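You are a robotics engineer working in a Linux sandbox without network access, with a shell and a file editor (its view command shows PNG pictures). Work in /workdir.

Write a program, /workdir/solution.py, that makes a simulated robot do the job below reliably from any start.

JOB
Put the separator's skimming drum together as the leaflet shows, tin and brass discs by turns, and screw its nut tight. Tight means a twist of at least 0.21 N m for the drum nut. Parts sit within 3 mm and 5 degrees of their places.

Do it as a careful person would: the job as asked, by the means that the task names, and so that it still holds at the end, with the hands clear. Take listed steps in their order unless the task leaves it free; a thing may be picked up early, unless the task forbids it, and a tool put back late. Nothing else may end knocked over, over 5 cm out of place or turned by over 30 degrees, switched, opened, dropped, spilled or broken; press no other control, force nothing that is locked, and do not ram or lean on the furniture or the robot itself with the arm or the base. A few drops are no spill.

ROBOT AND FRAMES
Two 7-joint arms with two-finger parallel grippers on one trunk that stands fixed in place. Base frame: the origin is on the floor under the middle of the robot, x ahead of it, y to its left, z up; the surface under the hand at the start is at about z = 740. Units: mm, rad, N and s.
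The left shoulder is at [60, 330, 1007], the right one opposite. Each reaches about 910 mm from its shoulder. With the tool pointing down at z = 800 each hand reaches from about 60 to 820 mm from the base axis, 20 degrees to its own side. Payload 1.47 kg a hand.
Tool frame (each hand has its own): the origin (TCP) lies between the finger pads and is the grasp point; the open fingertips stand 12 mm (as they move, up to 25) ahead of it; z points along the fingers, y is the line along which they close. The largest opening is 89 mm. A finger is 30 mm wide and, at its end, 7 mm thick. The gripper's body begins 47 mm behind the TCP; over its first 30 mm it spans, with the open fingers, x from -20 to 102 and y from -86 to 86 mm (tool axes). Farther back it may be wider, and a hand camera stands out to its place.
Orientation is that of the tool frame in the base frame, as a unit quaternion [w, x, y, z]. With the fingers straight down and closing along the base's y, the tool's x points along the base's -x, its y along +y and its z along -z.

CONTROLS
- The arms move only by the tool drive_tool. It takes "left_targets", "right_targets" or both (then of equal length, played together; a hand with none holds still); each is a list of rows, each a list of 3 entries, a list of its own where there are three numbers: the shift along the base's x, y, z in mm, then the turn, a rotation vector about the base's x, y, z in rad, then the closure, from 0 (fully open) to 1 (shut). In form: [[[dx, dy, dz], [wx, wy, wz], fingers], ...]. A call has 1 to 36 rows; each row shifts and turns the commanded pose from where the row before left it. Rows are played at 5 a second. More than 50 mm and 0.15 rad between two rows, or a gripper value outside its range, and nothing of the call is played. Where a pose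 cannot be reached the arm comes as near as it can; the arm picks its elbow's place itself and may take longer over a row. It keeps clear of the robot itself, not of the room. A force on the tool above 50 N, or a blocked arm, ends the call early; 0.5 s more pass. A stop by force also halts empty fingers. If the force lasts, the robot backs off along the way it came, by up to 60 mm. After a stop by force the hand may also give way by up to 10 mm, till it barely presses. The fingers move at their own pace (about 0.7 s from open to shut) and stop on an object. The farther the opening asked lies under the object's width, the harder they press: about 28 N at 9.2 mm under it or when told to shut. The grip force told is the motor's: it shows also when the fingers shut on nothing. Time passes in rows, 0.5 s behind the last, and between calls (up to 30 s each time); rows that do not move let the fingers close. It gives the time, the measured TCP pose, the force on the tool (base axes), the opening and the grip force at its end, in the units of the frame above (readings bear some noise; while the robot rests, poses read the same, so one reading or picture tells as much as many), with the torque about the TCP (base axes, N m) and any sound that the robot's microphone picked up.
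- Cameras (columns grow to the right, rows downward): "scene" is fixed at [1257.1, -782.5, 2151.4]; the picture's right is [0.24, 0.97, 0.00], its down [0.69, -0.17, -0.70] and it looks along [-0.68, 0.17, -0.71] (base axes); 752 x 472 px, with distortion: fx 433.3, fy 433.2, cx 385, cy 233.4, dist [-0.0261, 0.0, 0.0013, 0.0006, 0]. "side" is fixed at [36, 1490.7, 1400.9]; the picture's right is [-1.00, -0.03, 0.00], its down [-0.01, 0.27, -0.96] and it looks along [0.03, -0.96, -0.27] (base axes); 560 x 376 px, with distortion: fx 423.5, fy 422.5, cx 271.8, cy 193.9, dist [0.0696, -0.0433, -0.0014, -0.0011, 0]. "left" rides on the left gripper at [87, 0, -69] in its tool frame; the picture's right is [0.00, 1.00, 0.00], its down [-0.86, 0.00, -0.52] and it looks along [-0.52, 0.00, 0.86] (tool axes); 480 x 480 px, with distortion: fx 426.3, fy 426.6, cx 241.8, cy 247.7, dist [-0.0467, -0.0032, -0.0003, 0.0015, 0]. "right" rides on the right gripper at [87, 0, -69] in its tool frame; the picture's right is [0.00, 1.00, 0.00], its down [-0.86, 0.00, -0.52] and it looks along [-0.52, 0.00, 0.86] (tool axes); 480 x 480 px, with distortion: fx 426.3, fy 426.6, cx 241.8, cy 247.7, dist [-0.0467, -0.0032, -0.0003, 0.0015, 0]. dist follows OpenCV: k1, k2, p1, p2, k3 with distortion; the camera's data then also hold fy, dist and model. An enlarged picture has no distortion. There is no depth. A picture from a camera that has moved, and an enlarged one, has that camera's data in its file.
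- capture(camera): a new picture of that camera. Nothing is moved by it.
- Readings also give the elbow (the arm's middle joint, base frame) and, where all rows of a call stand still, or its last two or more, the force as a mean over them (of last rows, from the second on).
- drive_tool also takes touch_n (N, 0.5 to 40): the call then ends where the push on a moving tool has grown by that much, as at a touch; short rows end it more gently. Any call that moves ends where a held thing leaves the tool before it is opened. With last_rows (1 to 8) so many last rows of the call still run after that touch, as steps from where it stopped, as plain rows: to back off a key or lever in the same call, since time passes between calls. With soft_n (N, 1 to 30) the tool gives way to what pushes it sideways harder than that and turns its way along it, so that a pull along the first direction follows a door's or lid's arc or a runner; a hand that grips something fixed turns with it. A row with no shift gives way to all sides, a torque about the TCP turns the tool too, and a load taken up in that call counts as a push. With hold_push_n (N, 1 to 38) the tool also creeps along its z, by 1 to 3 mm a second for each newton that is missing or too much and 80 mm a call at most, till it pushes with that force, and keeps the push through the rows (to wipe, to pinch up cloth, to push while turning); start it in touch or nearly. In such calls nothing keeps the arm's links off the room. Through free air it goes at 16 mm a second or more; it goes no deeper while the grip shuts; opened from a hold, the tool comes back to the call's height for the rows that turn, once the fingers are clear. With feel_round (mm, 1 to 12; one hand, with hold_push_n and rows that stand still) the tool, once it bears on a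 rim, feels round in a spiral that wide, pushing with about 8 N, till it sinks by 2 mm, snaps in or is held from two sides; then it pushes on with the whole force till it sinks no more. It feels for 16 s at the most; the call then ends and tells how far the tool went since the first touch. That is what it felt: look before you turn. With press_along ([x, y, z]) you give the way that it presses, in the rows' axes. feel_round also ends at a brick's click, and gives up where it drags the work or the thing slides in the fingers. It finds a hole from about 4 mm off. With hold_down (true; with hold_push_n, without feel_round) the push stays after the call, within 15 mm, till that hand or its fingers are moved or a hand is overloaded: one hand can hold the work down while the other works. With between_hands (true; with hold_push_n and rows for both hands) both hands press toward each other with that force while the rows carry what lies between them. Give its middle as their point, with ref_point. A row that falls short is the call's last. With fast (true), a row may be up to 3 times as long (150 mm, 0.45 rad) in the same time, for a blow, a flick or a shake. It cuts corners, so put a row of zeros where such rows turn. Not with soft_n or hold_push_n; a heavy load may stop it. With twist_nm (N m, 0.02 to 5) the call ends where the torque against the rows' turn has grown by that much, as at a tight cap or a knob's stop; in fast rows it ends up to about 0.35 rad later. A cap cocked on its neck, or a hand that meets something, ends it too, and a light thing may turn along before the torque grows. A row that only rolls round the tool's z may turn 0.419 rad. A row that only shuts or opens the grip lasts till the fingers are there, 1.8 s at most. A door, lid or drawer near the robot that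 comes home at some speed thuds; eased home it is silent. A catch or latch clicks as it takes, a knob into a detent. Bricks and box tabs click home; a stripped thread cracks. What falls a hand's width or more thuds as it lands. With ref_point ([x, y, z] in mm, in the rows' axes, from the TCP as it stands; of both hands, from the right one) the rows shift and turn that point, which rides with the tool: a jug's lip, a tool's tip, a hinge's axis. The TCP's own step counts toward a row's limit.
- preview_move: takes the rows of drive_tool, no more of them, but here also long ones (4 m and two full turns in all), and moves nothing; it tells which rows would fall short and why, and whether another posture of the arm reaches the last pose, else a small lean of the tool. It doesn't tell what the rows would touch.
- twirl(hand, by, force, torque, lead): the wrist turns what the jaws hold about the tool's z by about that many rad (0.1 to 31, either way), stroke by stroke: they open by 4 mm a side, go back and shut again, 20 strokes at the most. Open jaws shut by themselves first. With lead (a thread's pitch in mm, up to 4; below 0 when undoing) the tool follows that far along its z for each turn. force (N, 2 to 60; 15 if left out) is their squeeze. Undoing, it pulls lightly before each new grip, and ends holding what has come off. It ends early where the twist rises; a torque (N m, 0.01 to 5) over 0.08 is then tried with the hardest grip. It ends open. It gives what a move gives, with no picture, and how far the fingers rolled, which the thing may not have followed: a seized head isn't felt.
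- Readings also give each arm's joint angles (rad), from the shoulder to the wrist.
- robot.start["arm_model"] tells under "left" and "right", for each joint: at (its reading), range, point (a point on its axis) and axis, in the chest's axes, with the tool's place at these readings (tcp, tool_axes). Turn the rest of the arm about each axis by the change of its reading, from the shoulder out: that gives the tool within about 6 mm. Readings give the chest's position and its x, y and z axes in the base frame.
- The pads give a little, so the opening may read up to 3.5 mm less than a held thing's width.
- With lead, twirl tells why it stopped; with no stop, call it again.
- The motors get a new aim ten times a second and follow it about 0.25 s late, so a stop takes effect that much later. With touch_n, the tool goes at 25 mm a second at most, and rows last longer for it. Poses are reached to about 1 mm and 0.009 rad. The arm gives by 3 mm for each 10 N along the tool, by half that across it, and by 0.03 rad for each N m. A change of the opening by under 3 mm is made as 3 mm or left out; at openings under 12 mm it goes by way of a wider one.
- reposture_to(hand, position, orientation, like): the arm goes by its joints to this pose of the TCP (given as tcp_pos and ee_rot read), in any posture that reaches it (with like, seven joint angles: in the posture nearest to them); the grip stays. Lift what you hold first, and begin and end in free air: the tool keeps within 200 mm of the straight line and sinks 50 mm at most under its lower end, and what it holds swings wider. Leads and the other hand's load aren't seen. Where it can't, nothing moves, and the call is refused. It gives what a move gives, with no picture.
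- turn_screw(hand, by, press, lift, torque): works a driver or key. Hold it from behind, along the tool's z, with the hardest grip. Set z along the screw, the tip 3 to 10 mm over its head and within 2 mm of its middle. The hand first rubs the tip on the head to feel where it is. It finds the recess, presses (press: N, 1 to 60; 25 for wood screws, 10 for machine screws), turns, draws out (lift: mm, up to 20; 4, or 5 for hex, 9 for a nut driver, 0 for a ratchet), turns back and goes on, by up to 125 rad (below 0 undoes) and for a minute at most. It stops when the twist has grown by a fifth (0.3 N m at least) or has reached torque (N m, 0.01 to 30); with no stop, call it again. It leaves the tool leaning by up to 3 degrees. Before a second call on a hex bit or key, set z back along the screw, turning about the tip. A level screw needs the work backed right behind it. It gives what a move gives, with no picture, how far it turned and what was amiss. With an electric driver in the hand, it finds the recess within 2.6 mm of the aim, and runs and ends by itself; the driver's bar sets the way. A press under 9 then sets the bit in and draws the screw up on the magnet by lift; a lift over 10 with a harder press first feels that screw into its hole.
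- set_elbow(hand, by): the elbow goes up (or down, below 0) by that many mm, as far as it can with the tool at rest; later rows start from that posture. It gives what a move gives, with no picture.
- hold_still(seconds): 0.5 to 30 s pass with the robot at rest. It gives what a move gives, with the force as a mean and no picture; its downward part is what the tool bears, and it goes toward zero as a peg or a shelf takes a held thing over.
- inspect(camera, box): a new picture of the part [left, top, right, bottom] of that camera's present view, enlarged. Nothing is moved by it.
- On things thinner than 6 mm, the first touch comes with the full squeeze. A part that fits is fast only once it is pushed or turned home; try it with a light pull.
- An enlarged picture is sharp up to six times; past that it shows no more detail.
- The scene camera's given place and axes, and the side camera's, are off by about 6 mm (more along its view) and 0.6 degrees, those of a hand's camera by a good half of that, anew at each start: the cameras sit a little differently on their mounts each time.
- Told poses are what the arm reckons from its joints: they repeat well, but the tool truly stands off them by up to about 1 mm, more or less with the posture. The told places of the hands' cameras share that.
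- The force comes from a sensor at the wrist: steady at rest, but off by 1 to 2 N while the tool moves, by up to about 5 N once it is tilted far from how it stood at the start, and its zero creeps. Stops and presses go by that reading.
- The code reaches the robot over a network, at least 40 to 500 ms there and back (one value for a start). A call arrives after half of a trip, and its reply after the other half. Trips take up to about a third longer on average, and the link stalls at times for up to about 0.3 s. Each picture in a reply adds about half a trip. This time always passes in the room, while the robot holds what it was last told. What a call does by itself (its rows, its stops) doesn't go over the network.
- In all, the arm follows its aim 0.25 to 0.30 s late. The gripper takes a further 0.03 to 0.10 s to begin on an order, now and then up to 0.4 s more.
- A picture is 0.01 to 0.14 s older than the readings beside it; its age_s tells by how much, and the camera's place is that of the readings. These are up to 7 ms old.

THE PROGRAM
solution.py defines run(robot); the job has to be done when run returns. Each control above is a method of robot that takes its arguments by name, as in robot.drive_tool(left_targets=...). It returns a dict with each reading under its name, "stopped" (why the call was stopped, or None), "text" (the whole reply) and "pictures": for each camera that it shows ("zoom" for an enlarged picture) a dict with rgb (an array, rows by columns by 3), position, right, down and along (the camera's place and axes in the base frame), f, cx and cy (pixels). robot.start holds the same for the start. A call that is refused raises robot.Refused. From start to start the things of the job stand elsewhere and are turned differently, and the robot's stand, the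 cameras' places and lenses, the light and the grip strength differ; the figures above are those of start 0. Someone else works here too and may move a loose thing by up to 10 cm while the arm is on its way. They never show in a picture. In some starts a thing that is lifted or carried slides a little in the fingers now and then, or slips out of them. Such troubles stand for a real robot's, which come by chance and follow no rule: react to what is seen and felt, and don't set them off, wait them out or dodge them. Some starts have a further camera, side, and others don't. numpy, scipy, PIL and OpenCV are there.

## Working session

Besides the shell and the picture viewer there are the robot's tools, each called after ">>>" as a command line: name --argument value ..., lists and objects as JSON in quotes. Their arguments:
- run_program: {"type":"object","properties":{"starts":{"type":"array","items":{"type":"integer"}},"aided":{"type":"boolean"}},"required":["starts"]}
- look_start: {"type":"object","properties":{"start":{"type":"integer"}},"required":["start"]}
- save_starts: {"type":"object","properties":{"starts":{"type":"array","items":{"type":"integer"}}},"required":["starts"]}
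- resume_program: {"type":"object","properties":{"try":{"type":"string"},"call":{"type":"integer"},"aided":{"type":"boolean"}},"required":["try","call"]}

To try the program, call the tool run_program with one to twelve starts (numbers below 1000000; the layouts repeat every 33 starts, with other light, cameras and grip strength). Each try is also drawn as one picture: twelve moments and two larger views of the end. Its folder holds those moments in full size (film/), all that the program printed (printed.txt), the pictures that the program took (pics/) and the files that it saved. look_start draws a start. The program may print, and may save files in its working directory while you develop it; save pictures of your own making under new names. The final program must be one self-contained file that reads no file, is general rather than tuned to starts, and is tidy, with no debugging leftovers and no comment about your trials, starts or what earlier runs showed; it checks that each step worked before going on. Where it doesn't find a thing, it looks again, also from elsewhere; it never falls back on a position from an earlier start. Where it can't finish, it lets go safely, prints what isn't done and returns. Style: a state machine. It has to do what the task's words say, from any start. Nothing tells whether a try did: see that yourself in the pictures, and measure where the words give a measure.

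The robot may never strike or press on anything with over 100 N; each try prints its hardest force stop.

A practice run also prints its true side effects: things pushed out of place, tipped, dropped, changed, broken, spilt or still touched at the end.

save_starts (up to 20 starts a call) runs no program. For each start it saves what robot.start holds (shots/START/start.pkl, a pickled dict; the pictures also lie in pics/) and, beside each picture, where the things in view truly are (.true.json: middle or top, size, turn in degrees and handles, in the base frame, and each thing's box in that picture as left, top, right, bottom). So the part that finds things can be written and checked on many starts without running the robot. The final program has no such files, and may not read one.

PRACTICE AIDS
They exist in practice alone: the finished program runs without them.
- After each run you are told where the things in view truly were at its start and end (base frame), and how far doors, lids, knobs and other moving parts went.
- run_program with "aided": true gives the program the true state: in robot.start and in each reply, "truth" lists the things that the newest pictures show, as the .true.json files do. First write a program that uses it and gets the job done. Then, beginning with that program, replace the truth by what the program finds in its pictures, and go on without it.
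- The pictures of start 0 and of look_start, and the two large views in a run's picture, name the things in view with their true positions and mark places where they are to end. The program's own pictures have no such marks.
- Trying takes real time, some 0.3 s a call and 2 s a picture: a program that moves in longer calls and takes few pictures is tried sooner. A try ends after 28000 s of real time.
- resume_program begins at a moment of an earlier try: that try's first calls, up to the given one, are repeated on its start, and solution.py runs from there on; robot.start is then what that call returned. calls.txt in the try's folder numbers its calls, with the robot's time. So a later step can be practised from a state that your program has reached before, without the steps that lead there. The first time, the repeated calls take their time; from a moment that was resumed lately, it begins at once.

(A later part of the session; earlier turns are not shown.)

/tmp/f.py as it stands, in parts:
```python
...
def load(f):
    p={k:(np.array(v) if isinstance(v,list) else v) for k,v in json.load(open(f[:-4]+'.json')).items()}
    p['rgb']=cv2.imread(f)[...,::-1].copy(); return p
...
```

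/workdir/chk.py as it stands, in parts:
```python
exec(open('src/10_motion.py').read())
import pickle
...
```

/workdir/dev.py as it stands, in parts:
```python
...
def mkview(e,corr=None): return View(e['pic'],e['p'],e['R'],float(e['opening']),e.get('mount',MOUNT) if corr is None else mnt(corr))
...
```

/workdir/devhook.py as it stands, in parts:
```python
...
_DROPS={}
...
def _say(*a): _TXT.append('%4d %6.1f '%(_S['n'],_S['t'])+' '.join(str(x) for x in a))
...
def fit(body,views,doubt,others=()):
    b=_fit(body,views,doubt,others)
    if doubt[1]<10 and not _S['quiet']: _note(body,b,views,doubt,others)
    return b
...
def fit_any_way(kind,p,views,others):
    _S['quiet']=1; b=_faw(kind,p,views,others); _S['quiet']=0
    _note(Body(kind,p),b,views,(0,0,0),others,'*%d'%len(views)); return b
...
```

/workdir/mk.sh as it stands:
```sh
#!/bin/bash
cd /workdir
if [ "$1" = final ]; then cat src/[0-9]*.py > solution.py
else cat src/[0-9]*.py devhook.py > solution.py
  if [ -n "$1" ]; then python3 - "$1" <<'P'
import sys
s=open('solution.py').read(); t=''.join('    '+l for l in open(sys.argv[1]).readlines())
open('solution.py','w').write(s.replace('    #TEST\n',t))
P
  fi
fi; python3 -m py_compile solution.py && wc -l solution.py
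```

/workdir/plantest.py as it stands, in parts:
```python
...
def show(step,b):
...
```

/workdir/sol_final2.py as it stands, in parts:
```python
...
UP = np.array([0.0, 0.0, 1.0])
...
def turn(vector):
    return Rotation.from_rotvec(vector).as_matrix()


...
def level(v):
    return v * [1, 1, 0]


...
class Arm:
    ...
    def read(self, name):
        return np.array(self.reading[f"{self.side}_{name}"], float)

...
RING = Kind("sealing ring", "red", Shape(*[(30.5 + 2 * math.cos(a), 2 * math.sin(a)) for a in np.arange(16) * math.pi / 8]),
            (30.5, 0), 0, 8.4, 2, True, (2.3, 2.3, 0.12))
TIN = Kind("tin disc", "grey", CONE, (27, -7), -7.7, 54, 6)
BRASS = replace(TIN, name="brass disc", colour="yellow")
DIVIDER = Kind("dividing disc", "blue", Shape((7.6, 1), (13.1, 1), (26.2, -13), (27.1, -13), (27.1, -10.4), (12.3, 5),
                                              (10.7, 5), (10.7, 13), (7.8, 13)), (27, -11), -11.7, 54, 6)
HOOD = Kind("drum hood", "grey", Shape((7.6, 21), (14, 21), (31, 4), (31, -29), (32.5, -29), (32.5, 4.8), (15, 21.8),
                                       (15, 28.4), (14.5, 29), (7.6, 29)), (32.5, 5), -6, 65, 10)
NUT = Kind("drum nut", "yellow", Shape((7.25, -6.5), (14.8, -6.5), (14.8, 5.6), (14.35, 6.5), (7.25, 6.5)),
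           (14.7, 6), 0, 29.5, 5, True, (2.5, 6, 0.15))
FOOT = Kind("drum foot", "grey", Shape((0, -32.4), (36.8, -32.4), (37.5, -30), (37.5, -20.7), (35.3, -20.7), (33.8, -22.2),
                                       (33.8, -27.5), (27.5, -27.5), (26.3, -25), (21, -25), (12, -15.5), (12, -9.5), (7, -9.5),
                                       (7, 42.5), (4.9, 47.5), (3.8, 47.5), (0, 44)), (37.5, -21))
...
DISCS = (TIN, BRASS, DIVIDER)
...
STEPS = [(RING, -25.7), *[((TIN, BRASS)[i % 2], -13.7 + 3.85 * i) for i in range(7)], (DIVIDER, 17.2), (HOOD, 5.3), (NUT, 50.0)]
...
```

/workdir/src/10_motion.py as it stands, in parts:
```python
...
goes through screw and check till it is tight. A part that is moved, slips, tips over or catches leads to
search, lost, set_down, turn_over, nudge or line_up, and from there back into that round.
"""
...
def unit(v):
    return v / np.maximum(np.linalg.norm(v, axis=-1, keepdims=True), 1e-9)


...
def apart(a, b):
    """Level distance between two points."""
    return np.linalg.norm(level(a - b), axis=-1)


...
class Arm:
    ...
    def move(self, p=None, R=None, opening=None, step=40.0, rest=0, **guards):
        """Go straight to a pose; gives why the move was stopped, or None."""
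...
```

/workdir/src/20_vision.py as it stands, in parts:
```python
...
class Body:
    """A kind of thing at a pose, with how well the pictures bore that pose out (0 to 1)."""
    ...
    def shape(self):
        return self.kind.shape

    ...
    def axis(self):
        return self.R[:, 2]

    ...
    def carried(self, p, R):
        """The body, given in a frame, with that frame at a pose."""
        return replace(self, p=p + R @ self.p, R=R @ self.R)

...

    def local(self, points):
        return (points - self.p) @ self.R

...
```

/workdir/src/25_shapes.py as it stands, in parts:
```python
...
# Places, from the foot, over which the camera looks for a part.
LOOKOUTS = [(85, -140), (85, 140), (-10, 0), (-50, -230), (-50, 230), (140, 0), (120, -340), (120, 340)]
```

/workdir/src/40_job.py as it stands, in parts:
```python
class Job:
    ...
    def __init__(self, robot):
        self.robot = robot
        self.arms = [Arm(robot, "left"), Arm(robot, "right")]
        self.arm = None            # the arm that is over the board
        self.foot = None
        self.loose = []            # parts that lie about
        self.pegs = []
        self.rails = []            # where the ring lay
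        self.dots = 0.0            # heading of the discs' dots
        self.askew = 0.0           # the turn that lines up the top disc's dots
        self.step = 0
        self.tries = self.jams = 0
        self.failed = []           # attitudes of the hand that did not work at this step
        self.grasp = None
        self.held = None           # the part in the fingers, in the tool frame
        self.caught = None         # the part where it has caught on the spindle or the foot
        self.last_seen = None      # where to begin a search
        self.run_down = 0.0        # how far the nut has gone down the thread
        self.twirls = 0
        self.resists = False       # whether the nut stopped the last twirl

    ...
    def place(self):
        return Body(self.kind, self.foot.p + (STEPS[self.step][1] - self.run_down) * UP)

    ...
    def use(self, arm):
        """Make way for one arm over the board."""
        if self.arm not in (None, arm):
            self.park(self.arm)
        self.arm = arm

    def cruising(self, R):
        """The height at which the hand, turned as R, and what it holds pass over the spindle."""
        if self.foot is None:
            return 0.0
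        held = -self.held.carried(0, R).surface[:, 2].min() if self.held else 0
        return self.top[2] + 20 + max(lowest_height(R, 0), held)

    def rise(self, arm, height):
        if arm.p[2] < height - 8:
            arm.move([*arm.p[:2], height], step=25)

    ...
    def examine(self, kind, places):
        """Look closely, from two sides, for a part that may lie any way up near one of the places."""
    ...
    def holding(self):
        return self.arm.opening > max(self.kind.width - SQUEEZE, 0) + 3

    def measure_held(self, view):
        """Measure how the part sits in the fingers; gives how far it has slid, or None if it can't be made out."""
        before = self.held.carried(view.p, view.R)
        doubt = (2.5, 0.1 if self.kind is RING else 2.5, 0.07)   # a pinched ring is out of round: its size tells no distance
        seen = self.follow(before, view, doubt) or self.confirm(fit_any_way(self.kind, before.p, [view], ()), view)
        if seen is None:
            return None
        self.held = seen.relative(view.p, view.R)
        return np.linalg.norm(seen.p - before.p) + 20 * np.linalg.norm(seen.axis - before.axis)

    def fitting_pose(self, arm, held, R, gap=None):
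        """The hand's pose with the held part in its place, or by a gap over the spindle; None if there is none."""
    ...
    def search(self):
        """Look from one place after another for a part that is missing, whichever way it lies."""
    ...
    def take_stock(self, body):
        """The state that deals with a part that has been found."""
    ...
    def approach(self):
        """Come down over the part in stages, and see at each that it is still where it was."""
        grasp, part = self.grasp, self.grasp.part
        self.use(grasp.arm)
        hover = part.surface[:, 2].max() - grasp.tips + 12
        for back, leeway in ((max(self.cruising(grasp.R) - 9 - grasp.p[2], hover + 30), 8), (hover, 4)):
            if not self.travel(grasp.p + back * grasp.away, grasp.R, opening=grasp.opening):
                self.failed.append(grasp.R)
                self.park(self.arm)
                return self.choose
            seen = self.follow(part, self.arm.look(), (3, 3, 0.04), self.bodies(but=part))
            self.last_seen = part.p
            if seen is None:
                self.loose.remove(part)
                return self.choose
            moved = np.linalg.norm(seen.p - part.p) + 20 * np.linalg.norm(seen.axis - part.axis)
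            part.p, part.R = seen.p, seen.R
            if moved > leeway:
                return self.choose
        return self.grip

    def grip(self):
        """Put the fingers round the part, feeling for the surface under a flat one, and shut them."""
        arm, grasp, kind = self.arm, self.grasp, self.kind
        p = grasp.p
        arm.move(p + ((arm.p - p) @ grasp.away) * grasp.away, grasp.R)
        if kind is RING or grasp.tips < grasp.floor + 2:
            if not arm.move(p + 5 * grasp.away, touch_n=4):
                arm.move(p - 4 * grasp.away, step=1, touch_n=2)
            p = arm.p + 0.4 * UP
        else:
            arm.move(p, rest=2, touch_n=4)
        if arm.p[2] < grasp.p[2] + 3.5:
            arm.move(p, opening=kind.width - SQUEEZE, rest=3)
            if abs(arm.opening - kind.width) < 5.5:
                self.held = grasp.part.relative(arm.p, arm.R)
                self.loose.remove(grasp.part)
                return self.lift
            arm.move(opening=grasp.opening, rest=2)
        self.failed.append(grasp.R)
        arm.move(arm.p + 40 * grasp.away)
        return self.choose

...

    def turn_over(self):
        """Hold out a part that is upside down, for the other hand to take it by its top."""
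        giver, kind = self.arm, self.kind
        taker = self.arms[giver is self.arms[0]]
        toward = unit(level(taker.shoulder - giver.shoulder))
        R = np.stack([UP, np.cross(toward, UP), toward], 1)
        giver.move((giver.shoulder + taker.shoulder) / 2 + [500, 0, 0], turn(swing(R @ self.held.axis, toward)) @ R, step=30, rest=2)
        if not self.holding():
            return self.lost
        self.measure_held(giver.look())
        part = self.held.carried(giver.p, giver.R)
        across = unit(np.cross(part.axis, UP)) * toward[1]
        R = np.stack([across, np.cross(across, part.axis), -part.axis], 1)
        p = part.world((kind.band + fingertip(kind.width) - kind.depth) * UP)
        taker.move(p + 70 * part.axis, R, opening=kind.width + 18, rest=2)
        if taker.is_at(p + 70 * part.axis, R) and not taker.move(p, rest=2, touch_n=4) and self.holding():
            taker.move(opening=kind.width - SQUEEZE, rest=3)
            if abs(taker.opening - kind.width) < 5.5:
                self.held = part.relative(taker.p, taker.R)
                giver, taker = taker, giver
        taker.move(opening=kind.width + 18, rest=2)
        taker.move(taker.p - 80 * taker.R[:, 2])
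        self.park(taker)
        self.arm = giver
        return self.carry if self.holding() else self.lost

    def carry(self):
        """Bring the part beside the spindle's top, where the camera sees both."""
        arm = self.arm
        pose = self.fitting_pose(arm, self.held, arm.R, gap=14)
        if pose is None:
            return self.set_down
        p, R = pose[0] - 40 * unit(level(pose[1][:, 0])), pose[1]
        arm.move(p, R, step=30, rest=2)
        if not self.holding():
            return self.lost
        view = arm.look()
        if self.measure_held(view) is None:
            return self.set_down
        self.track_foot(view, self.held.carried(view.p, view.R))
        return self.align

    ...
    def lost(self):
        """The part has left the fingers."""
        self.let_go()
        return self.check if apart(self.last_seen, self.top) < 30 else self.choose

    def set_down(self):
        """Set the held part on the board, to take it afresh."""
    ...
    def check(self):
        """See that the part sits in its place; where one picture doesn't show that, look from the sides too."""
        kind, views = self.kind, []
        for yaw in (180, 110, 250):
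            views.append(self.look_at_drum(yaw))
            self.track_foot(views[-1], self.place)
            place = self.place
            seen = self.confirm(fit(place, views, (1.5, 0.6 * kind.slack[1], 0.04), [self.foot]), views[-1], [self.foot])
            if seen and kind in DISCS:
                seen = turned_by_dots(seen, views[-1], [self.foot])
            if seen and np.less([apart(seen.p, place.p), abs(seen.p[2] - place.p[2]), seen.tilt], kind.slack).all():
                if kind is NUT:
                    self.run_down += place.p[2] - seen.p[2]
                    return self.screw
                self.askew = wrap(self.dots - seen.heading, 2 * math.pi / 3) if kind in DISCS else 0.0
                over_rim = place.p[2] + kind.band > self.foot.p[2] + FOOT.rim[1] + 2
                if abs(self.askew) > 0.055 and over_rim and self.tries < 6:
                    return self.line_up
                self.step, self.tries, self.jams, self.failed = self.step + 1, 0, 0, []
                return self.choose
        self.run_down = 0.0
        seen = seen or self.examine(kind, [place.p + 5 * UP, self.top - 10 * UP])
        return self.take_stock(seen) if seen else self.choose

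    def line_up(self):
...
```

```bash
cd /workdir && python3 - <<'P'
import glob,re
out=[]
for f in sorted(glob.glob('runs/*/trace.txt')):
    L=open(f).read().split('\n')
    kind=None; cur=None
    for l in L:
        if 'pic' in l:
            m=re.search(r'(drum nut|drum hood|disc|ring)',l)
            if m and cur is None: kind=m.group(1)
        if 'induced drop' in l and kind=='drum nut':
            p=eval(re.search(r'\[.*?\]',l).group(0)); cur=[f[5:-10],p,None]; out.append(cur); continue
        if cur:
            if ' grasp ' in l: cur[2]=re.search(r'\[.*?\]',l).group(0); cur=None
            elif 'GIVE_UP' in l: cur[2]='LOST'; cur=None
            elif 'SCREW' in l: cur[2]='on'; cur=None
for o in sorted(out,key=lambda o:o[1][0]): print(round(o[1][0]),round(o[1][1]),round(o[1][2]),'->',o[2],end=' | ')
P
cat > ex2.py <<'E'
from dev import *
A=lambda *a:np.array(a,float)
for run,idx,y in (('048_start201',(257,258),-40),('048_start201',(264,265),-40),('048_start202',(298,299),10)):
    log=pickle.load(open(f'runs/{run}/log.pkl','rb')); vs=[mkview(log[i]) for i in idx]
    foot=Body(FOOT,A(600,y,800)); others=[foot]+[Body(k,foot.p+h*UP) for k,h in STEPS[:9]]
    t=[x for x in log[idx[0]]['truth'] if x['name']=='drum hood'][0]; print(); print(run,t['centre'],t['tilt'])
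    for o in ((0,0,-37),(0,0,-10),(25,0,-15),(-25,0,-15),(0,25,-15),(0,-25,-15)):
        t0=time.time(); b=fit_any_way(HOOD,foot.p+A(0,0,47.5)+o,vs,others); print(o,b.p,round(math.degrees(b.tilt)),round(b.quality,2),round(time.time()-t0,1))
E
python3 ex2.py
cat > pt3.py <<'E'
exec(open('plantest.py').read().split("A=lambda")[0])
A=lambda *a:np.array(a,float)
for p in ((356,-393),(380,-100),(380,300),(420,450),(600,-480),(700,500)):
    show(9,Body(HOOD,A(*p,772.5),turn(A(1.57,0,0)))); show(10,Body(NUT,A(*p,746.5)))
E
python3 pt3.py | cut -c1-170
```

```text
558 59 892 -> [522.8  56.3 779.1] | 561 -2 888 -> [538.4  -3.8 779.5] | 561 9 891 -> [443.1 -72.7 767.6] | 562 8 890 -> [475.1  15.6 770.1] | 562 -40 891 -> [652.7 -69.7 777.7] | 565 -20 887 -> LOST | 566 41 887 -> LOST | 568 9 886 -> LOST | 569 82 888 -> LOST | 592 -4 888 -> [666.4 -24.  779.5] | 599 10 882 -> [660.5   9.9 778.1] | 600 9 881 -> [532.1   4.9 779. ] | 600 61 880 -> LOST | 600 -38 882 -> [650.5   7.7 787.5] | 601 8 885 -> on | 602 -37 881 -> [546.8 -49.7 779.7] | 602 11 881 -> [594.5  15.9 868. ] | 603 -39 881 -> [535.4 -29.9 779.3] | 615 48 890 -> [660.4  41.  783.5] | 641 10 886 -> LOST | 645 9 889 -> [682.4   6.5 777.9] | 670 33 890 -> [716.7  23.4 779.2] | 682 6 884 -> [683.3   6.9 777.3] | 682 7 866 -> [683.5   7.1 777.7] | 714 23 888 -> [714.2  23.7 779.2] | 715 23 888 -> [715.9  22.  779.2] | 745 83 889 -> [744.5  82.4 779.4] | 756 82 888 -> [754.9  82.2 780.9] | 767 29 887 -> [765.5  26.3 780.7] | 768 30 888 -> [766.9  29.4 780.6] | 770 41 890 -> [768.4  41.3 781.9] | 770 42 889 -> [768.7  40.7 782.4] | 770 114 888 -> [769.5 112.4 781.8] | 770 113 868 -> [770.1 113.5 781.4] | 771 115 888 -> [770.  113.3 781.3] | 772 42 892 -> [774.6  41.3 782.6] | 772 40 890 -> [773.3  38.8 780.7] | 773 13 890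 -> [773.5  13.2 782.3] | 
048_start201 [583.0, -43.0, 828.0] 34
(0, 0, -37) [581.45 -42.16 828.42] 33 0.6 5.1
(0, 0, -10) [581.41 -42.15 828.35] 33 0.59 5.8
(25, 0, -15) [617.04 -35.69 836.25] 120 0.18 4.9
(-25, 0, -15) [581.34 -42.15 828.32] 33 0.59 5.3
(0, 25, -15) [598.07 -33.72 817.73] 100 0.24 5.4
(0, -25, -15) [595.8  -48.26 820.75] 102 0.23 5.4

048_start201 [596.0, -42.0, 844.0] 29
(0, 0, -37) [605.95 -39.32 822.94] 151 0.49 6.0
(0, 0, -10) [594.57 -41.15 844.28] 28 0.75 5.9
(25, 0, -15) [613.04 -39.04 824.32] 93 0.26 5.3
(-25, 0, -15) [594.57 -41.16 844.27] 28 0.75 5.4
(0, 25, -15) [600.21 -31.51 845.36] 42 0.28 5.7
(0, -25, -15) [598.1  -47.4  837.52] 45 0.23 5.4

048_start202 [570.0, 1.0, 838.0] 55
(0, 0, -37) [603.24  10.85 780.62] 97 0.36 6.2
(0, 0, -10) [588.08   5.77 823.89] 126 0.56 5.8
(25, 0, -15) [607.89  12.34 832.64] 88 0.26 5.0
(-25, 0, -15) [569.24   0.56 837.67] 55 0.85 5.0
(0, 25, -15) [591.83  23.27 828.29] 82 0.24 5.6
(0, -25, -15) [590.35  -0.47 823.9 ] 96 0.25 5.8
drum hood [ 356.  -393.   772.5] right [ 359.2 -389.   784.5] z [-0.17  0.75 -0.64] x [-0.19 -0.66 -0.73] 0 set [ 734. -219.  777.] z[ 0.33 -0.57 -0.75] tilt 0 drop 0 0.3
drum nut [ 356.  -393.   746.5] right [ 359.1 -393.   769.8] z [-0.46  0.   -0.89] x [ 0.89 -0.   -0.46] 0  0.1
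drum hood [ 380.  -100.   772.5] left [380.  -94.5 785. ] z [-0.    0.67 -0.75] x [-0.   -0.75 -0.67] 0 set [718. 262. 775.] z[ 0.13 -0.73 -0.67] tilt 0 drop 0 0.6
drum nut [ 380.  -100.   746.5] left [ 380.  -100.   766.2] z [ 0.  0. -1.] x [ 1. -0.  0.] 0  0.0
drum hood [380.  300.  772.5] left [383.2 304.  784.5] z [-0.17  0.75 -0.64] x [-0.19 -0.66 -0.73] 0 set [722. 262. 777.] z[-0.11 -0.65 -0.75] tilt 0 drop 0 0.5
drum nut [380.  300.  746.5] right [380.  300.  766.2] z [ 0.  0. -1.] x [ 1. -0.  0.] 0  0.0
drum hood [420.  450.  772.5] left [423.2 454.  784.5] z [-0.17  0.75 -0.64] x [-0.19 -0.66 -0.73] 0 set [722. 262. 777.] z[-0.11 -0.65 -0.75] tilt 0 drop 0 0.4
drum nut [420.  450.  746.5] left [417.7 450.  767.3] z [-0.12  0.   -0.99] x [ 0.99 -0.   -0.12] 0  0.0
drum hood [ 600.  -480.   772.5] right [ 600.  -476.   784.9] z [-0.    0.75 -0.66] x [-0.   -0.66 -0.75] 0 set [ 734. -219.  777.] z[ 0.33 -0.57 -0.75] tilt 0 drop 0 0.3
drum nut [ 600.  -480.   746.5] right [ 600.  -480.   766.2] z [ 0.  0. -1.] x [ 1. -0.  0.] 0  0.0
drum hood [700.  500.  772.5] left [700.  504.  784.9] z [-0.    0.75 -0.66] x [-0.   -0.66 -0.75] 0 set [722. 262. 777.] z[-0.11 -0.65 -0.75] tilt 0 drop 0 0.5
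drum nut [700.  500.  746.5] left [700.  500.  766.2] z [ 0.  0. -1.] x [ 1. -0.  0.] 0  0.0
```

```bash
cd /workdir && cat > nutside.py <<'E'
from dev import *
A=lambda *a:np.array(a,float)
E={'carry':[],'align':[]}
for f in sorted(glob.glob('runs/0[234]*/log.pkl')):
    try: log=pickle.load(open(f,'rb'))
    except Exception: continue
    foot=None
    for e in log:
        for x in e['fits']:
            if x[0]=='drum foot' and x[5]>0.55 and e['tag']=='check': foot=x[3]
        nuts=[x for x in e['fits'] if x[0]=='drum nut']
        if e['tag'] in E and nuts and foot is not None and e['truth'] and 'mount' in e:
            T={t['name']:np.array(t['centre'],float) for t in e['truth']}
            if 'drum nut' not in T or 'drum foot' not in T or 'drum hood' not in T or abs(T['drum hood'][2]-805)>2: continue
            nut=Body(NUT,nuts[-1][3],nuts[-1][4]); v=mkview(e)
            others=[Body(k,foot+h*UP) for k,h in STEPS[:10]]+[nut]
            b=fit(Body(FOOT,foot),[v],(2,1.5,0),others)
            E[e['tag']].append([*((b.p-nut.p)-(T['drum foot']-T['drum nut'])),b.quality,*((foot-nut.p)-(T['drum foot']-T['drum nut']))[:2]])
for k,e in E.items():
    e=np.array(e); print(k,len(e),'mean',e.mean(0),'sd',e.std(0),'max xy',np.hypot(e[:,0],e[:,1]).max().round(1),'min q',e[:,3].min().round(2))
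E
timeout 550 python3 nutside.py
```

```text
Traceback (most recent call last):
  File "/workdir/nutside.py", line 9, in <module>
    for x in e['fits']:
             ~^^^^^^^^
KeyError: 'fits'
```

```bash
cd /workdir && sed -i "s/    for e in log:/    for e in (log if isinstance(log,list) and log and 'fits' in log[0] else ()):/" nutside.py && timeout 550 python3 nutside.py
```

```text
carry 39 mean [ 0.53 -0.11  1.    0.84  0.73 -0.15] sd [0.88 0.56 1.04 0.04 1.23 0.82] max xy 2.2 min q 0.69
align 34 mean [ 0.63 -0.22  0.75  0.76  0.68 -0.27] sd [0.77 0.52 0.9  0.05 0.98 0.78] max xy 2.1 min q 0.63
```

```bash
cd /workdir && cat > allside.py <<'E'
from dev import *
import collections
E=collections.defaultdict(list)
KINDS={k.name:k for k in (RING,TIN,BRASS,DIVIDER,HOOD,NUT)}
for f in sorted(glob.glob('runs/028*/log.pkl')+glob.glob('runs/04[1248]*/log.pkl')):
    log=pickle.load(open(f,'rb')); foot=None
    for e in log:
        for x in e['fits']:
            if x[0]=='drum foot' and x[5]>0.55 and e['tag'] in('check','find_foot'): foot=x[3]
        ps=[x for x in e['fits'] if x[0] in KINDS]
        if e['tag'] in('carry','align') and ps and foot is not None and e['truth'] and 'mount' in e and STEPS[e['step']][0].name==ps[-1][0]:
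            k=KINDS[ps[-1][0]]; part=Body(k,ps[-1][3],ps[-1][4]); v=mkview(e)
            tf=[t['centre'] for t in e['truth'] if t['name']=='drum foot']; tp=[np.array(t['centre']) for t in e['truth'] if t['name']==k.name and np.linalg.norm(t['centre']-part.p)<6]
            if not tf or not tp: continue
            others=[Body(q,foot+h*UP) for q,h in STEPS[:e['step']]]+[part]
            b=fit(Body(FOOT,foot),[v],(2,1.5,0),others)
            d=(b.p-part.p)-(tf[0]-tp[0]); d[:2]=(e['R'].T@level(d))[:2]
            E[('disc' if k in DISCS else k.name,e['tag'])].append([*d,b.quality,ps[-1][5]])
for k,e in sorted(E.items()):
    e=np.array(e); print(k,len(e),'mean',e.mean(0),'sd',e.std(0)[:3],'95/max xy',np.percentile(np.hypot(e[:,0],e[:,1]),[95,100]).round(1),'min q',e[:,3:].min(0).round(2))
E
timeout 570 python3 allside.py
```

```text
('disc', 'align') 206 mean [ 0.18  0.02 -0.06  0.75  0.8 ] sd [0.52 0.49 0.31] 95/max xy [1.2 1.6] min q [0.58 0.66]
('disc', 'carry') 216 mean [ 0.19  0.09 -0.13  0.8   0.8 ] sd [0.52 0.53 0.33] 95/max xy [1.2 1.8] min q [0.71 0.66]
('drum hood', 'align') 18 mean [-0.3  -0.03 -0.54  0.73  0.77] sd [0.44 0.54 0.33] 95/max xy [1.2 1.3] min q [0.63 0.65]
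('drum hood', 'carry') 19 mean [-0.38  0.03 -0.61  0.81  0.77] sd [0.43 0.61 0.44] 95/max xy [1.5 1.6] min q [0.77 0.63]
('drum nut', 'align') 20 mean [0.61 0.08 0.87 0.77 0.76] sd [0.7  0.55 1.05] 95/max xy [1.8 2.1] min q [0.68 0.69]
('drum nut', 'carry') 22 mean [0.65 0.02 1.1  0.85 0.78] sd [0.7  0.54 1.09] 95/max xy [1.7 2.2] min q [0.78 0.65]
('sealing ring', 'align') 23 mean [ 0.53 -0.22  0.3   0.79  0.84] sd [0.49 0.46 0.63] 95/max xy [1.4 1.8] min q [0.69 0.71]
('sealing ring', 'carry') 26 mean [ 0.88 -0.32  0.48  0.84  0.79] sd [0.8  0.97 1.01] 95/max xy [3.3 4.8] min q [0.77 0.53]
```

```bash
cd /workdir && cp -r src src_v2 && python3 - <<'P'
s=open('src/40_job.py').read()
def rep(old,new):
    global s
    assert s.count(old)==1,(s.count(old),old)
    s=s.replace(old,new)
rep('''        grasp, part = self.grasp, self.grasp.part
        self.use(grasp.arm)
''','''        grasp, part, planned = self.grasp, self.grasp.part, replace(self.grasp.part)
        self.use(grasp.arm)
''')
rep('''            moved = np.linalg.norm(seen.p - part.p) + 20 * np.linalg.norm(seen.axis - part.axis)
            part.p, part.R = seen.p, seen.R
            if moved > leeway:
''','''            part.p, part.R = seen.p, seen.R
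            if seen.moved_from(planned) > leeway:
''')
rep('''        return np.linalg.norm(seen.p - before.p) + 20 * np.linalg.norm(seen.axis - before.axis)
''','''        return seen.moved_from(before)
''')
rep('''        """Bring the part beside the spindle's top, where the camera sees both."""
        arm = self.arm
        pose = self.fitting_pose(arm, self.held, arm.R, gap=14)
        if pose is None:
            return self.set_down
        p, R = pose[0] - 40 * unit(level(pose[1][:, 0])), pose[1]
        arm.move(p, R, step=30, rest=2)
''','''        """Bring the part over the spindle, and measure it and the foot in one picture."""
        arm = self.arm
        pose = self.fitting_pose(arm, self.held, arm.R, gap=18)
        if pose is None:
            return self.set_down
        arm.move(*pose, step=30, rest=2)
''')
rep('''                self.loose.remove(grasp.part)
                return self.lift
''','''                self.loose.remove(grasp.part)
                hangs = kind is HOOD and np.linalg.norm(grasp.part.p - self.top) < kind.shape.radius + 10
                return self.draw_off if hangs else self.lift
''')
rep('''    def turn_over(self):
''','''    def draw_off(self):
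        """Draw a hood that hangs askew off the spindle and set it aside: it may have taken discs with it."""
        arm = self.arm
        hood = self.held.carried(arm.p, arm.R)
        if hood.axis[2] > 0:
            arm.move(arm.p + (hood.local(self.top)[2] + hood.shape.half + 3) * hood.axis, step=6, touch_n=8)
        self.rise(arm, self.cruising(arm.R))
        if not self.holding():
            return self.lost
        self.set_down()
        self.step, self.upset = self.step - 1, True
        return self.check

    def turn_over(self):
''')
rep('''        return self.check if apart(self.last_seen, self.top) < 30 else self.choose
''','''        return self.check if apart(self.last_seen, self.top) < (55 if self.kind is HOOD else 30) else self.choose
''')
rep('''                self.step, self.tries, self.jams, self.failed = self.step + 1, 0, 0, []
                return self.choose
        self.run_down = 0.0
        seen = seen or self.examine(kind, [place.p + 5 * UP, self.top - 10 * UP])
        return self.take_stock(seen) if seen else self.choose
''','''                self.step, self.tries, self.jams, self.failed, self.upset = self.step + 1, 0, 0, [], False
                return self.choose
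        self.run_down = 0.0
        askew = [self.top + [x, y, -15] for x, y in ((25, 0), (-25, 0), (0, 25), (0, -25)) if kind is HOOD]
        seen = seen or self.examine(kind, [place.p + 5 * UP, self.top - 10 * UP, *askew])
        if seen:
            return self.take_stock(seen)
        if self.upset and self.step:
            self.step -= 1
            return self.check
        return self.choose
''')
rep('''        self.last_seen = None      # where to begin a search
''','''        self.last_seen = None      # where to begin a search
        self.upset = False         # whether parts that were in their places may have left them
''')
open('src/40_job.py','w').write(s)
s=open('src/20_vision.py').read()
rep('''    def local(self, points):
''','''    def moved_from(self, other):
        """A measure, in mm, of how far the body lies shifted and tilted from the other."""
        return np.linalg.norm(self.p - other.p) + 20 * np.linalg.norm(self.axis - other.axis)

    def local(self, points):
''')
open('src/20_vision.py','w').write(s)
s=open('src/25_shapes.py').read()
rep('(120, -340), (120, 340)]','(120, -340), (120, 340), (-150, -400), (-150, 400)]')
open('src/25_shapes.py','w').write(s)
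s=open('src/10_motion.py').read()
rep("search, lost, set_down, turn_over, nudge or line_up,","search, lost, set_down, turn_over, draw_off, nudge or line_up,")
open('src/10_motion.py','w').write(s)
P
grep -n "askew" src/40_job.py | head -20
```

```text
15:        self.askew = 0.0           # the turn that lines up the top disc's dots
243:                askew = abs(wrap(lean, math.pi))
244:                cost = 10 * askew + 8 * (abs(lean) > 2) if askew < 0.5 else 16 + 10 * abs(lean - np.mean(STEEPEST))
250:                            for arm, wall, shift in itertools.product(self.arms, walls, shifts) if askew < 0.5 or not wall]
414:        """Draw a hood that hangs askew off the spindle and set it aside: it may have taken discs with it."""
557:                self.askew = wrap(self.dots - seen.heading, 2 * math.pi / 3) if kind in DISCS else 0.0
559:                if abs(self.askew) > 0.055 and over_rim and self.tries < 6:
564:        askew = [self.top + [x, y, -15] for x, y in ((25, 0), (-25, 0), (0, 25), (0, -25)) if kind is HOOD]
565:        seen = seen or self.examine(kind, [place.p + 5 * UP, self.top - 10 * UP, *askew])
585:                arm.move(arm.p + UP, turn(self.askew * UP) @ arm.R, rest=2)
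```

```bash
cd /workdir && sed -i 's/        askew = \[self.top + \[x, y, -15\]/        aside = [self.top + [x, y, -15]/; s/self.top - 10 \* UP, \*askew\]/self.top - 10 * UP, *aside]/' src/40_job.py && python3 - <<'P'
s=open('t_drop4.txt').read()
s=s.replace("for _k in range(11): _DROPS[_k]=[_d() for _ in range({0:6,9:4,10:3}.get(_k,2))]",
"""_h=lambda:_r.choice([('carry',1,_r.uniform(.4,.75)),('carry',1,_r.uniform(.5,.8)),('carry',1,_r.uniform(.6,.9))])
for _k in range(11): _DROPS[_k]=[(_h if _k==9 else _d)() for _ in range({9:9,10:7}.get(_k,0))]
_ch=job.choose
def choose():
    if job.step==10 and _DROPS[9]:
        job.step=9; job.loose.append(job.place); _say('AGAIN')
    return _ch()
job.choose=choose""")
open('t_drop5.txt','w').write(s)
P
./mk.sh t_drop5.txt
```

```text
1343 solution.py
```

>>> run_program --starts '[204,205,206,207]' --aided true

```text
start 204: the program ran to its end; ended at 2050 s after 657 calls; force stops 0; side effects: none; picture: runs/049_start204/film.png
truly, at the start (base frame, mm): sealing ring middle [730.0, 130.0, 762.0], turned -90.0 degrees; tin disc middle [555.0, 125.0, 775.0], turned -90.0 degrees; brass disc middle [555.0, -105.0, 775.0], turned -90.0 degrees; tin disc middle [555.0, 215.0, 775.0], turned -90.0 degrees; brass disc middle [555.0, -195.0, 775.0], turned -90.0 degrees; tin disc middle [640.0, 125.0, 775.0], turned -90.0 degrees; brass disc middle [640.0, -105.0, 775.0], turned -90.0 degrees; tin disc middle [640.0, 215.0, 775.0], turned -90.0 degrees; dividing disc middle [640.0, -195.0, 779.0], turned -90.0 degrees; drum hood middle [736.0, -179.0, 781.0], turned 150.0 degrees; drum nut middle [764.0, -24.0, 758.0], turned -123.0 degrees; drum foot middle [600.0, 10.0, 800.0], turned -90.0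 degrees; drying board middle [640.0, 10.0, 763.0], turned -90.0 degrees
truly, at the end (base frame, mm): sealing ring middle [600.0, 11.0, 774.0], turned -94.0 degrees; tin disc middle [601.0, 11.0, 793.0], turned -89.0 degrees; brass disc middle [601.0, 10.0, 797.0], turned -89.0 degrees; tin disc middle [600.0, 11.0, 809.0], turned -85.0 degrees; brass disc middle [600.0, 11.0, 805.0], turned -85.0 degrees; tin disc middle [601.0, 11.0, 786.0], turned -90.0 degrees; brass disc middle [601.0, 10.0, 789.0], turned -91.0 degrees; tin disc middle [600.0, 11.0, 801.0], turned -80.0 degrees; dividing disc middle [600.0, 11.0, 817.0], turned -102.0 degrees; drum hood middle [600.0, 10.0, 805.0], turned 146.0 degrees; drum nut middle [601.0, 10.0, 850.0], turned -105.0 degrees; work kitchen light switch middle [901.0, 510.0, 1100.0], turned to 14.0 degrees (shut 0.0, open 14.0); hall light switch middle [901.0, 605.0, 1100.0], turned to 14.0 degrees (shut 0.0, open 14.0)
truly, parts that move: work kitchen light switch turns from 0 (shut) to 14 (open) degrees: 14 at the start, 14 to 14 on the way, 14 at the end; hall light switch turns from 0 (shut) to 14 (open) degrees: 14 at the start, 14 to 14 on the way, 14 at the end; brown mailer right back ear turns from 90 (shut) to 0 (open) degrees: 0 at the start, 0 to 0 on the way, 0 at the end; brown mailer right front ear turns from 90 (shut) to 0 (open) degrees: -0 at the start, -0 to -0 on the way, -0 at the end; brown mailer right outer wall turns from 90 (shut) to 0 (open) degrees: 0 at the start, 0 to 0 on the way, 0 at the end; brown mailer right lid wing turns from 90 (shut) to 0 (open) degrees: 0 at the start, 0 to 0 on the way, 0 at the end
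give_up 9 1955.8
step 10

start 205: the program ran to its end; ended at 823 s after 383 calls; force stops 0; side effects: drum nut on the floor; picture: runs/049_start205/film.png
truly, at the start (base frame, mm): sealing ring middle [730.0, 130.0, 762.0], turned -90.0 degrees; tin disc middle [555.0, 125.0, 775.0], turned -90.0 degrees; brass disc middle [555.0, -105.0, 775.0], turned -90.0 degrees; tin disc middle [555.0, 215.0, 775.0], turned -90.0 degrees; brass disc middle [555.0, -195.0, 775.0], turned -90.0 degrees; tin disc middle [640.0, 125.0, 775.0], turned -90.0 degrees; brass disc middle [640.0, -105.0, 775.0], turned -90.0 degrees; tin disc middle [640.0, 215.0, 775.0], turned -90.0 degrees; dividing disc middle [640.0, -195.0, 779.0], turned -90.0 degrees; drum hood middle [757.0, -160.0, 781.0], turned -55.0 degrees; drum nut middle [772.0, -29.0, 758.0], turned -86.0 degrees; drum foot middle [600.0, 10.0, 800.0], turned -90.0 degrees; drying board middle [640.0, 10.0, 763.0], turned -90.0 degrees
truly, at the end (base frame, mm): sealing ring middle [600.0, 11.0, 774.0], turned -90.0 degrees; tin disc middle [600.0, 11.0, 793.0], turned -91.0 degrees; brass disc middle [600.0, 10.0, 797.0], turned -90.0 degrees; tin disc middle [600.0, 10.0, 809.0], turned -80.0 degrees; brass disc middle [600.0, 11.0, 805.0], turned -73.0 degrees; tin disc middle [601.0, 10.0, 786.0], turned -91.0 degrees; brass disc middle [601.0, 10.0, 789.0], turned -92.0 degrees; tin disc middle [600.0, 10.0, 801.0], turned -90.0 degrees; dividing disc middle [600.0, 10.0, 817.0], turned -81.0 degrees; drum hood middle [616.0, 11.0, 829.0], turned -4.0 degrees; drum nut middle [501.0, 1502.0, 15.0], turned 72.0 degrees; drum foot middle [600.0, 10.0, 800.0], turned -90.0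 degrees
give_up 9 650.8
Not done: drum nut and tightening the nut
give_up 9 819.2
step 9

start 206: the program ran to its end; ended at 2058 s after 761 calls; force stops 0; side effects: none; picture: runs/049_start206/film.png
truly, at the start (base frame, mm): sealing ring middle [730.0, 180.0, 762.0], turned -90.0 degrees; tin disc middle [555.0, 175.0, 775.0], turned -90.0 degrees; brass disc middle [555.0, -55.0, 775.0], turned -90.0 degrees; tin disc middle [555.0, 265.0, 775.0], turned -90.0 degrees; brass disc middle [555.0, -145.0, 775.0], turned -90.0 degrees; tin disc middle [640.0, 175.0, 775.0], turned -90.0 degrees; brass disc middle [640.0, -55.0, 775.0], turned -90.0 degrees; tin disc middle [640.0, 265.0, 775.0], turned -90.0 degrees; dividing disc middle [640.0, -145.0, 779.0], turned -90.0 degrees; drum hood middle [743.0, -90.0, 781.0], turned -7.0 degrees; drum nut middle [770.0, 17.0, 758.0], turned 76.0 degrees; drum foot middle [600.0, 60.0, 800.0], turned -90.0 degrees; key dish middle [765.0, 790.0, 856.0], turned -77.0 degrees; drying board middle [640.0, 60.0, 763.0], turned -90.0 degrees; shoe brush drawer middle [709.0, 805.0, 739.0], slid to 0.0 (shut 0.0, open 192.0)
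truly, at the end (base frame, mm): sealing ring middle [600.0, 60.0, 774.0], turned -93.0 degrees; tin disc middle [600.0, 59.0, 793.0], turned -92.0 degrees; brass disc middle [601.0, 59.0, 797.0], turned -92.0 degrees; tin disc middle [600.0, 60.0, 809.0], turned -95.0 degrees; brass disc middle [600.0, 59.0, 805.0], turned -95.0 degrees; tin disc middle [600.0, 59.0, 786.0], turned -92.0 degrees; brass disc middle [600.0, 59.0, 789.0], turned -92.0 degrees; tin disc middle [601.0, 59.0, 801.0], turned -95.0 degrees; dividing disc middle [601.0, 59.0, 817.0], turned -100.0 degrees; drum hood middle [600.0, 60.0, 820.0], turned -2.0 degrees; drum nut middle [600.0, 60.0, 856.0], turned 75.0 degrees; work kitchen light switch middle [901.0, 560.0, 1100.0], turned to 14.0 degrees (shut 0.0, open 14.0); drum foot middle [600.0, 60.0, 800.0], turned -90.0 degrees; drying board middle [640.0, 60.0, 763.0], turned -90.0 degrees
truly, parts that move: shoe brush drawer slides from 0 (shut) to 192 (open) mm: 0 at the start, 0 to 0 on the way, 0 at the end; work kitchen light switch turns from 0 (shut) to 14 (open) degrees: 14 at the start, 14 to 14 on the way, 14 at the end
give_up 9 1912.2
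step 10

start 207: the program ran to its end; ended at 1796 s after 663 calls; force stops 0; side effects: none; picture: runs/049_start207/film.png
truly, at the start (base frame, mm): sealing ring middle [730.0, 230.0, 762.0], turned -90.0 degrees; tin disc middle [555.0, 225.0, 775.0], turned -90.0 degrees; brass disc middle [555.0, -5.0, 775.0], turned -90.0 degrees; tin disc middle [555.0, 315.0, 775.0], turned -90.0 degrees; brass disc middle [555.0, -95.0, 775.0], turned -90.0 degrees; tin disc middle [640.0, 225.0, 775.0], turned -90.0 degrees; brass disc middle [640.0, -5.0, 775.0], turned -90.0 degrees; tin disc middle [640.0, 315.0, 775.0], turned -90.0 degrees; dividing disc middle [640.0, -95.0, 779.0], turned -90.0 degrees; drum hood middle [759.0, -46.0, 781.0], turned 16.0 degrees; drum nut middle [775.0, 61.0, 758.0], turned -149.0 degrees; drum foot middle [600.0, 110.0, 800.0], turned -90.0 degrees; drying board middle [640.0, 110.0, 763.0], turned -90.0 degrees
truly, at the end (base frame, mm): sealing ring middle [600.0, 111.0, 774.0], turned -92.0 degrees; tin disc middle [600.0, 110.0, 793.0], turned -91.0 degrees; brass disc middle [600.0, 110.0, 797.0], turned -91.0 degrees; tin disc middle [600.0, 110.0, 809.0], turned -92.0 degrees; brass disc middle [600.0, 110.0, 805.0], turned -91.0 degrees; tin disc middle [600.0, 110.0, 786.0], turned -90.0 degrees; brass disc middle [600.0, 110.0, 789.0], turned -93.0 degrees; dividing disc middle [600.0, 110.0, 817.0], turned 28.0 degrees; drum hood middle [599.0, 110.0, 821.0], turned 20.0 degrees; drum nut middle [602.0, 110.0, 857.0], turned -147.0 degrees; drum foot middle [600.0, 110.0, 800.0], turned -90.0 degrees; drying board middle [640.0, 110.0, 763.0], turned -90.0 degrees; work kitchen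 light switch middle [901.0, 610.0, 1100.0], turned to 14.0 degrees (shut 0.0, open 14.0)
truly, parts that move: work kitchen light switch turns from 0 (shut) to 14 (open) degrees: 14 at the start, 14 to 14 on the way, 14 at the end; brown mailer back wall turns from 90 (shut) to 0 (open) degrees: 0 at the start, 0 to 0 on the way, 0 at the end; brown mailer front wall turns from 90 (shut) to 0 (open) degrees: 0 at the start, 0 to 0 on the way, 0 at the end; brown mailer lid turns from 90 (shut) to 0 (open) degrees: 0 at the start, 0 to 0 on the way, 0 at the end; brown mailer tuck flap turns from 90 (shut) to 0 (open) degrees: 0 at the start, 0 to 0 on the way, 0 at the end
give_up 9 1742.2
step 10
```

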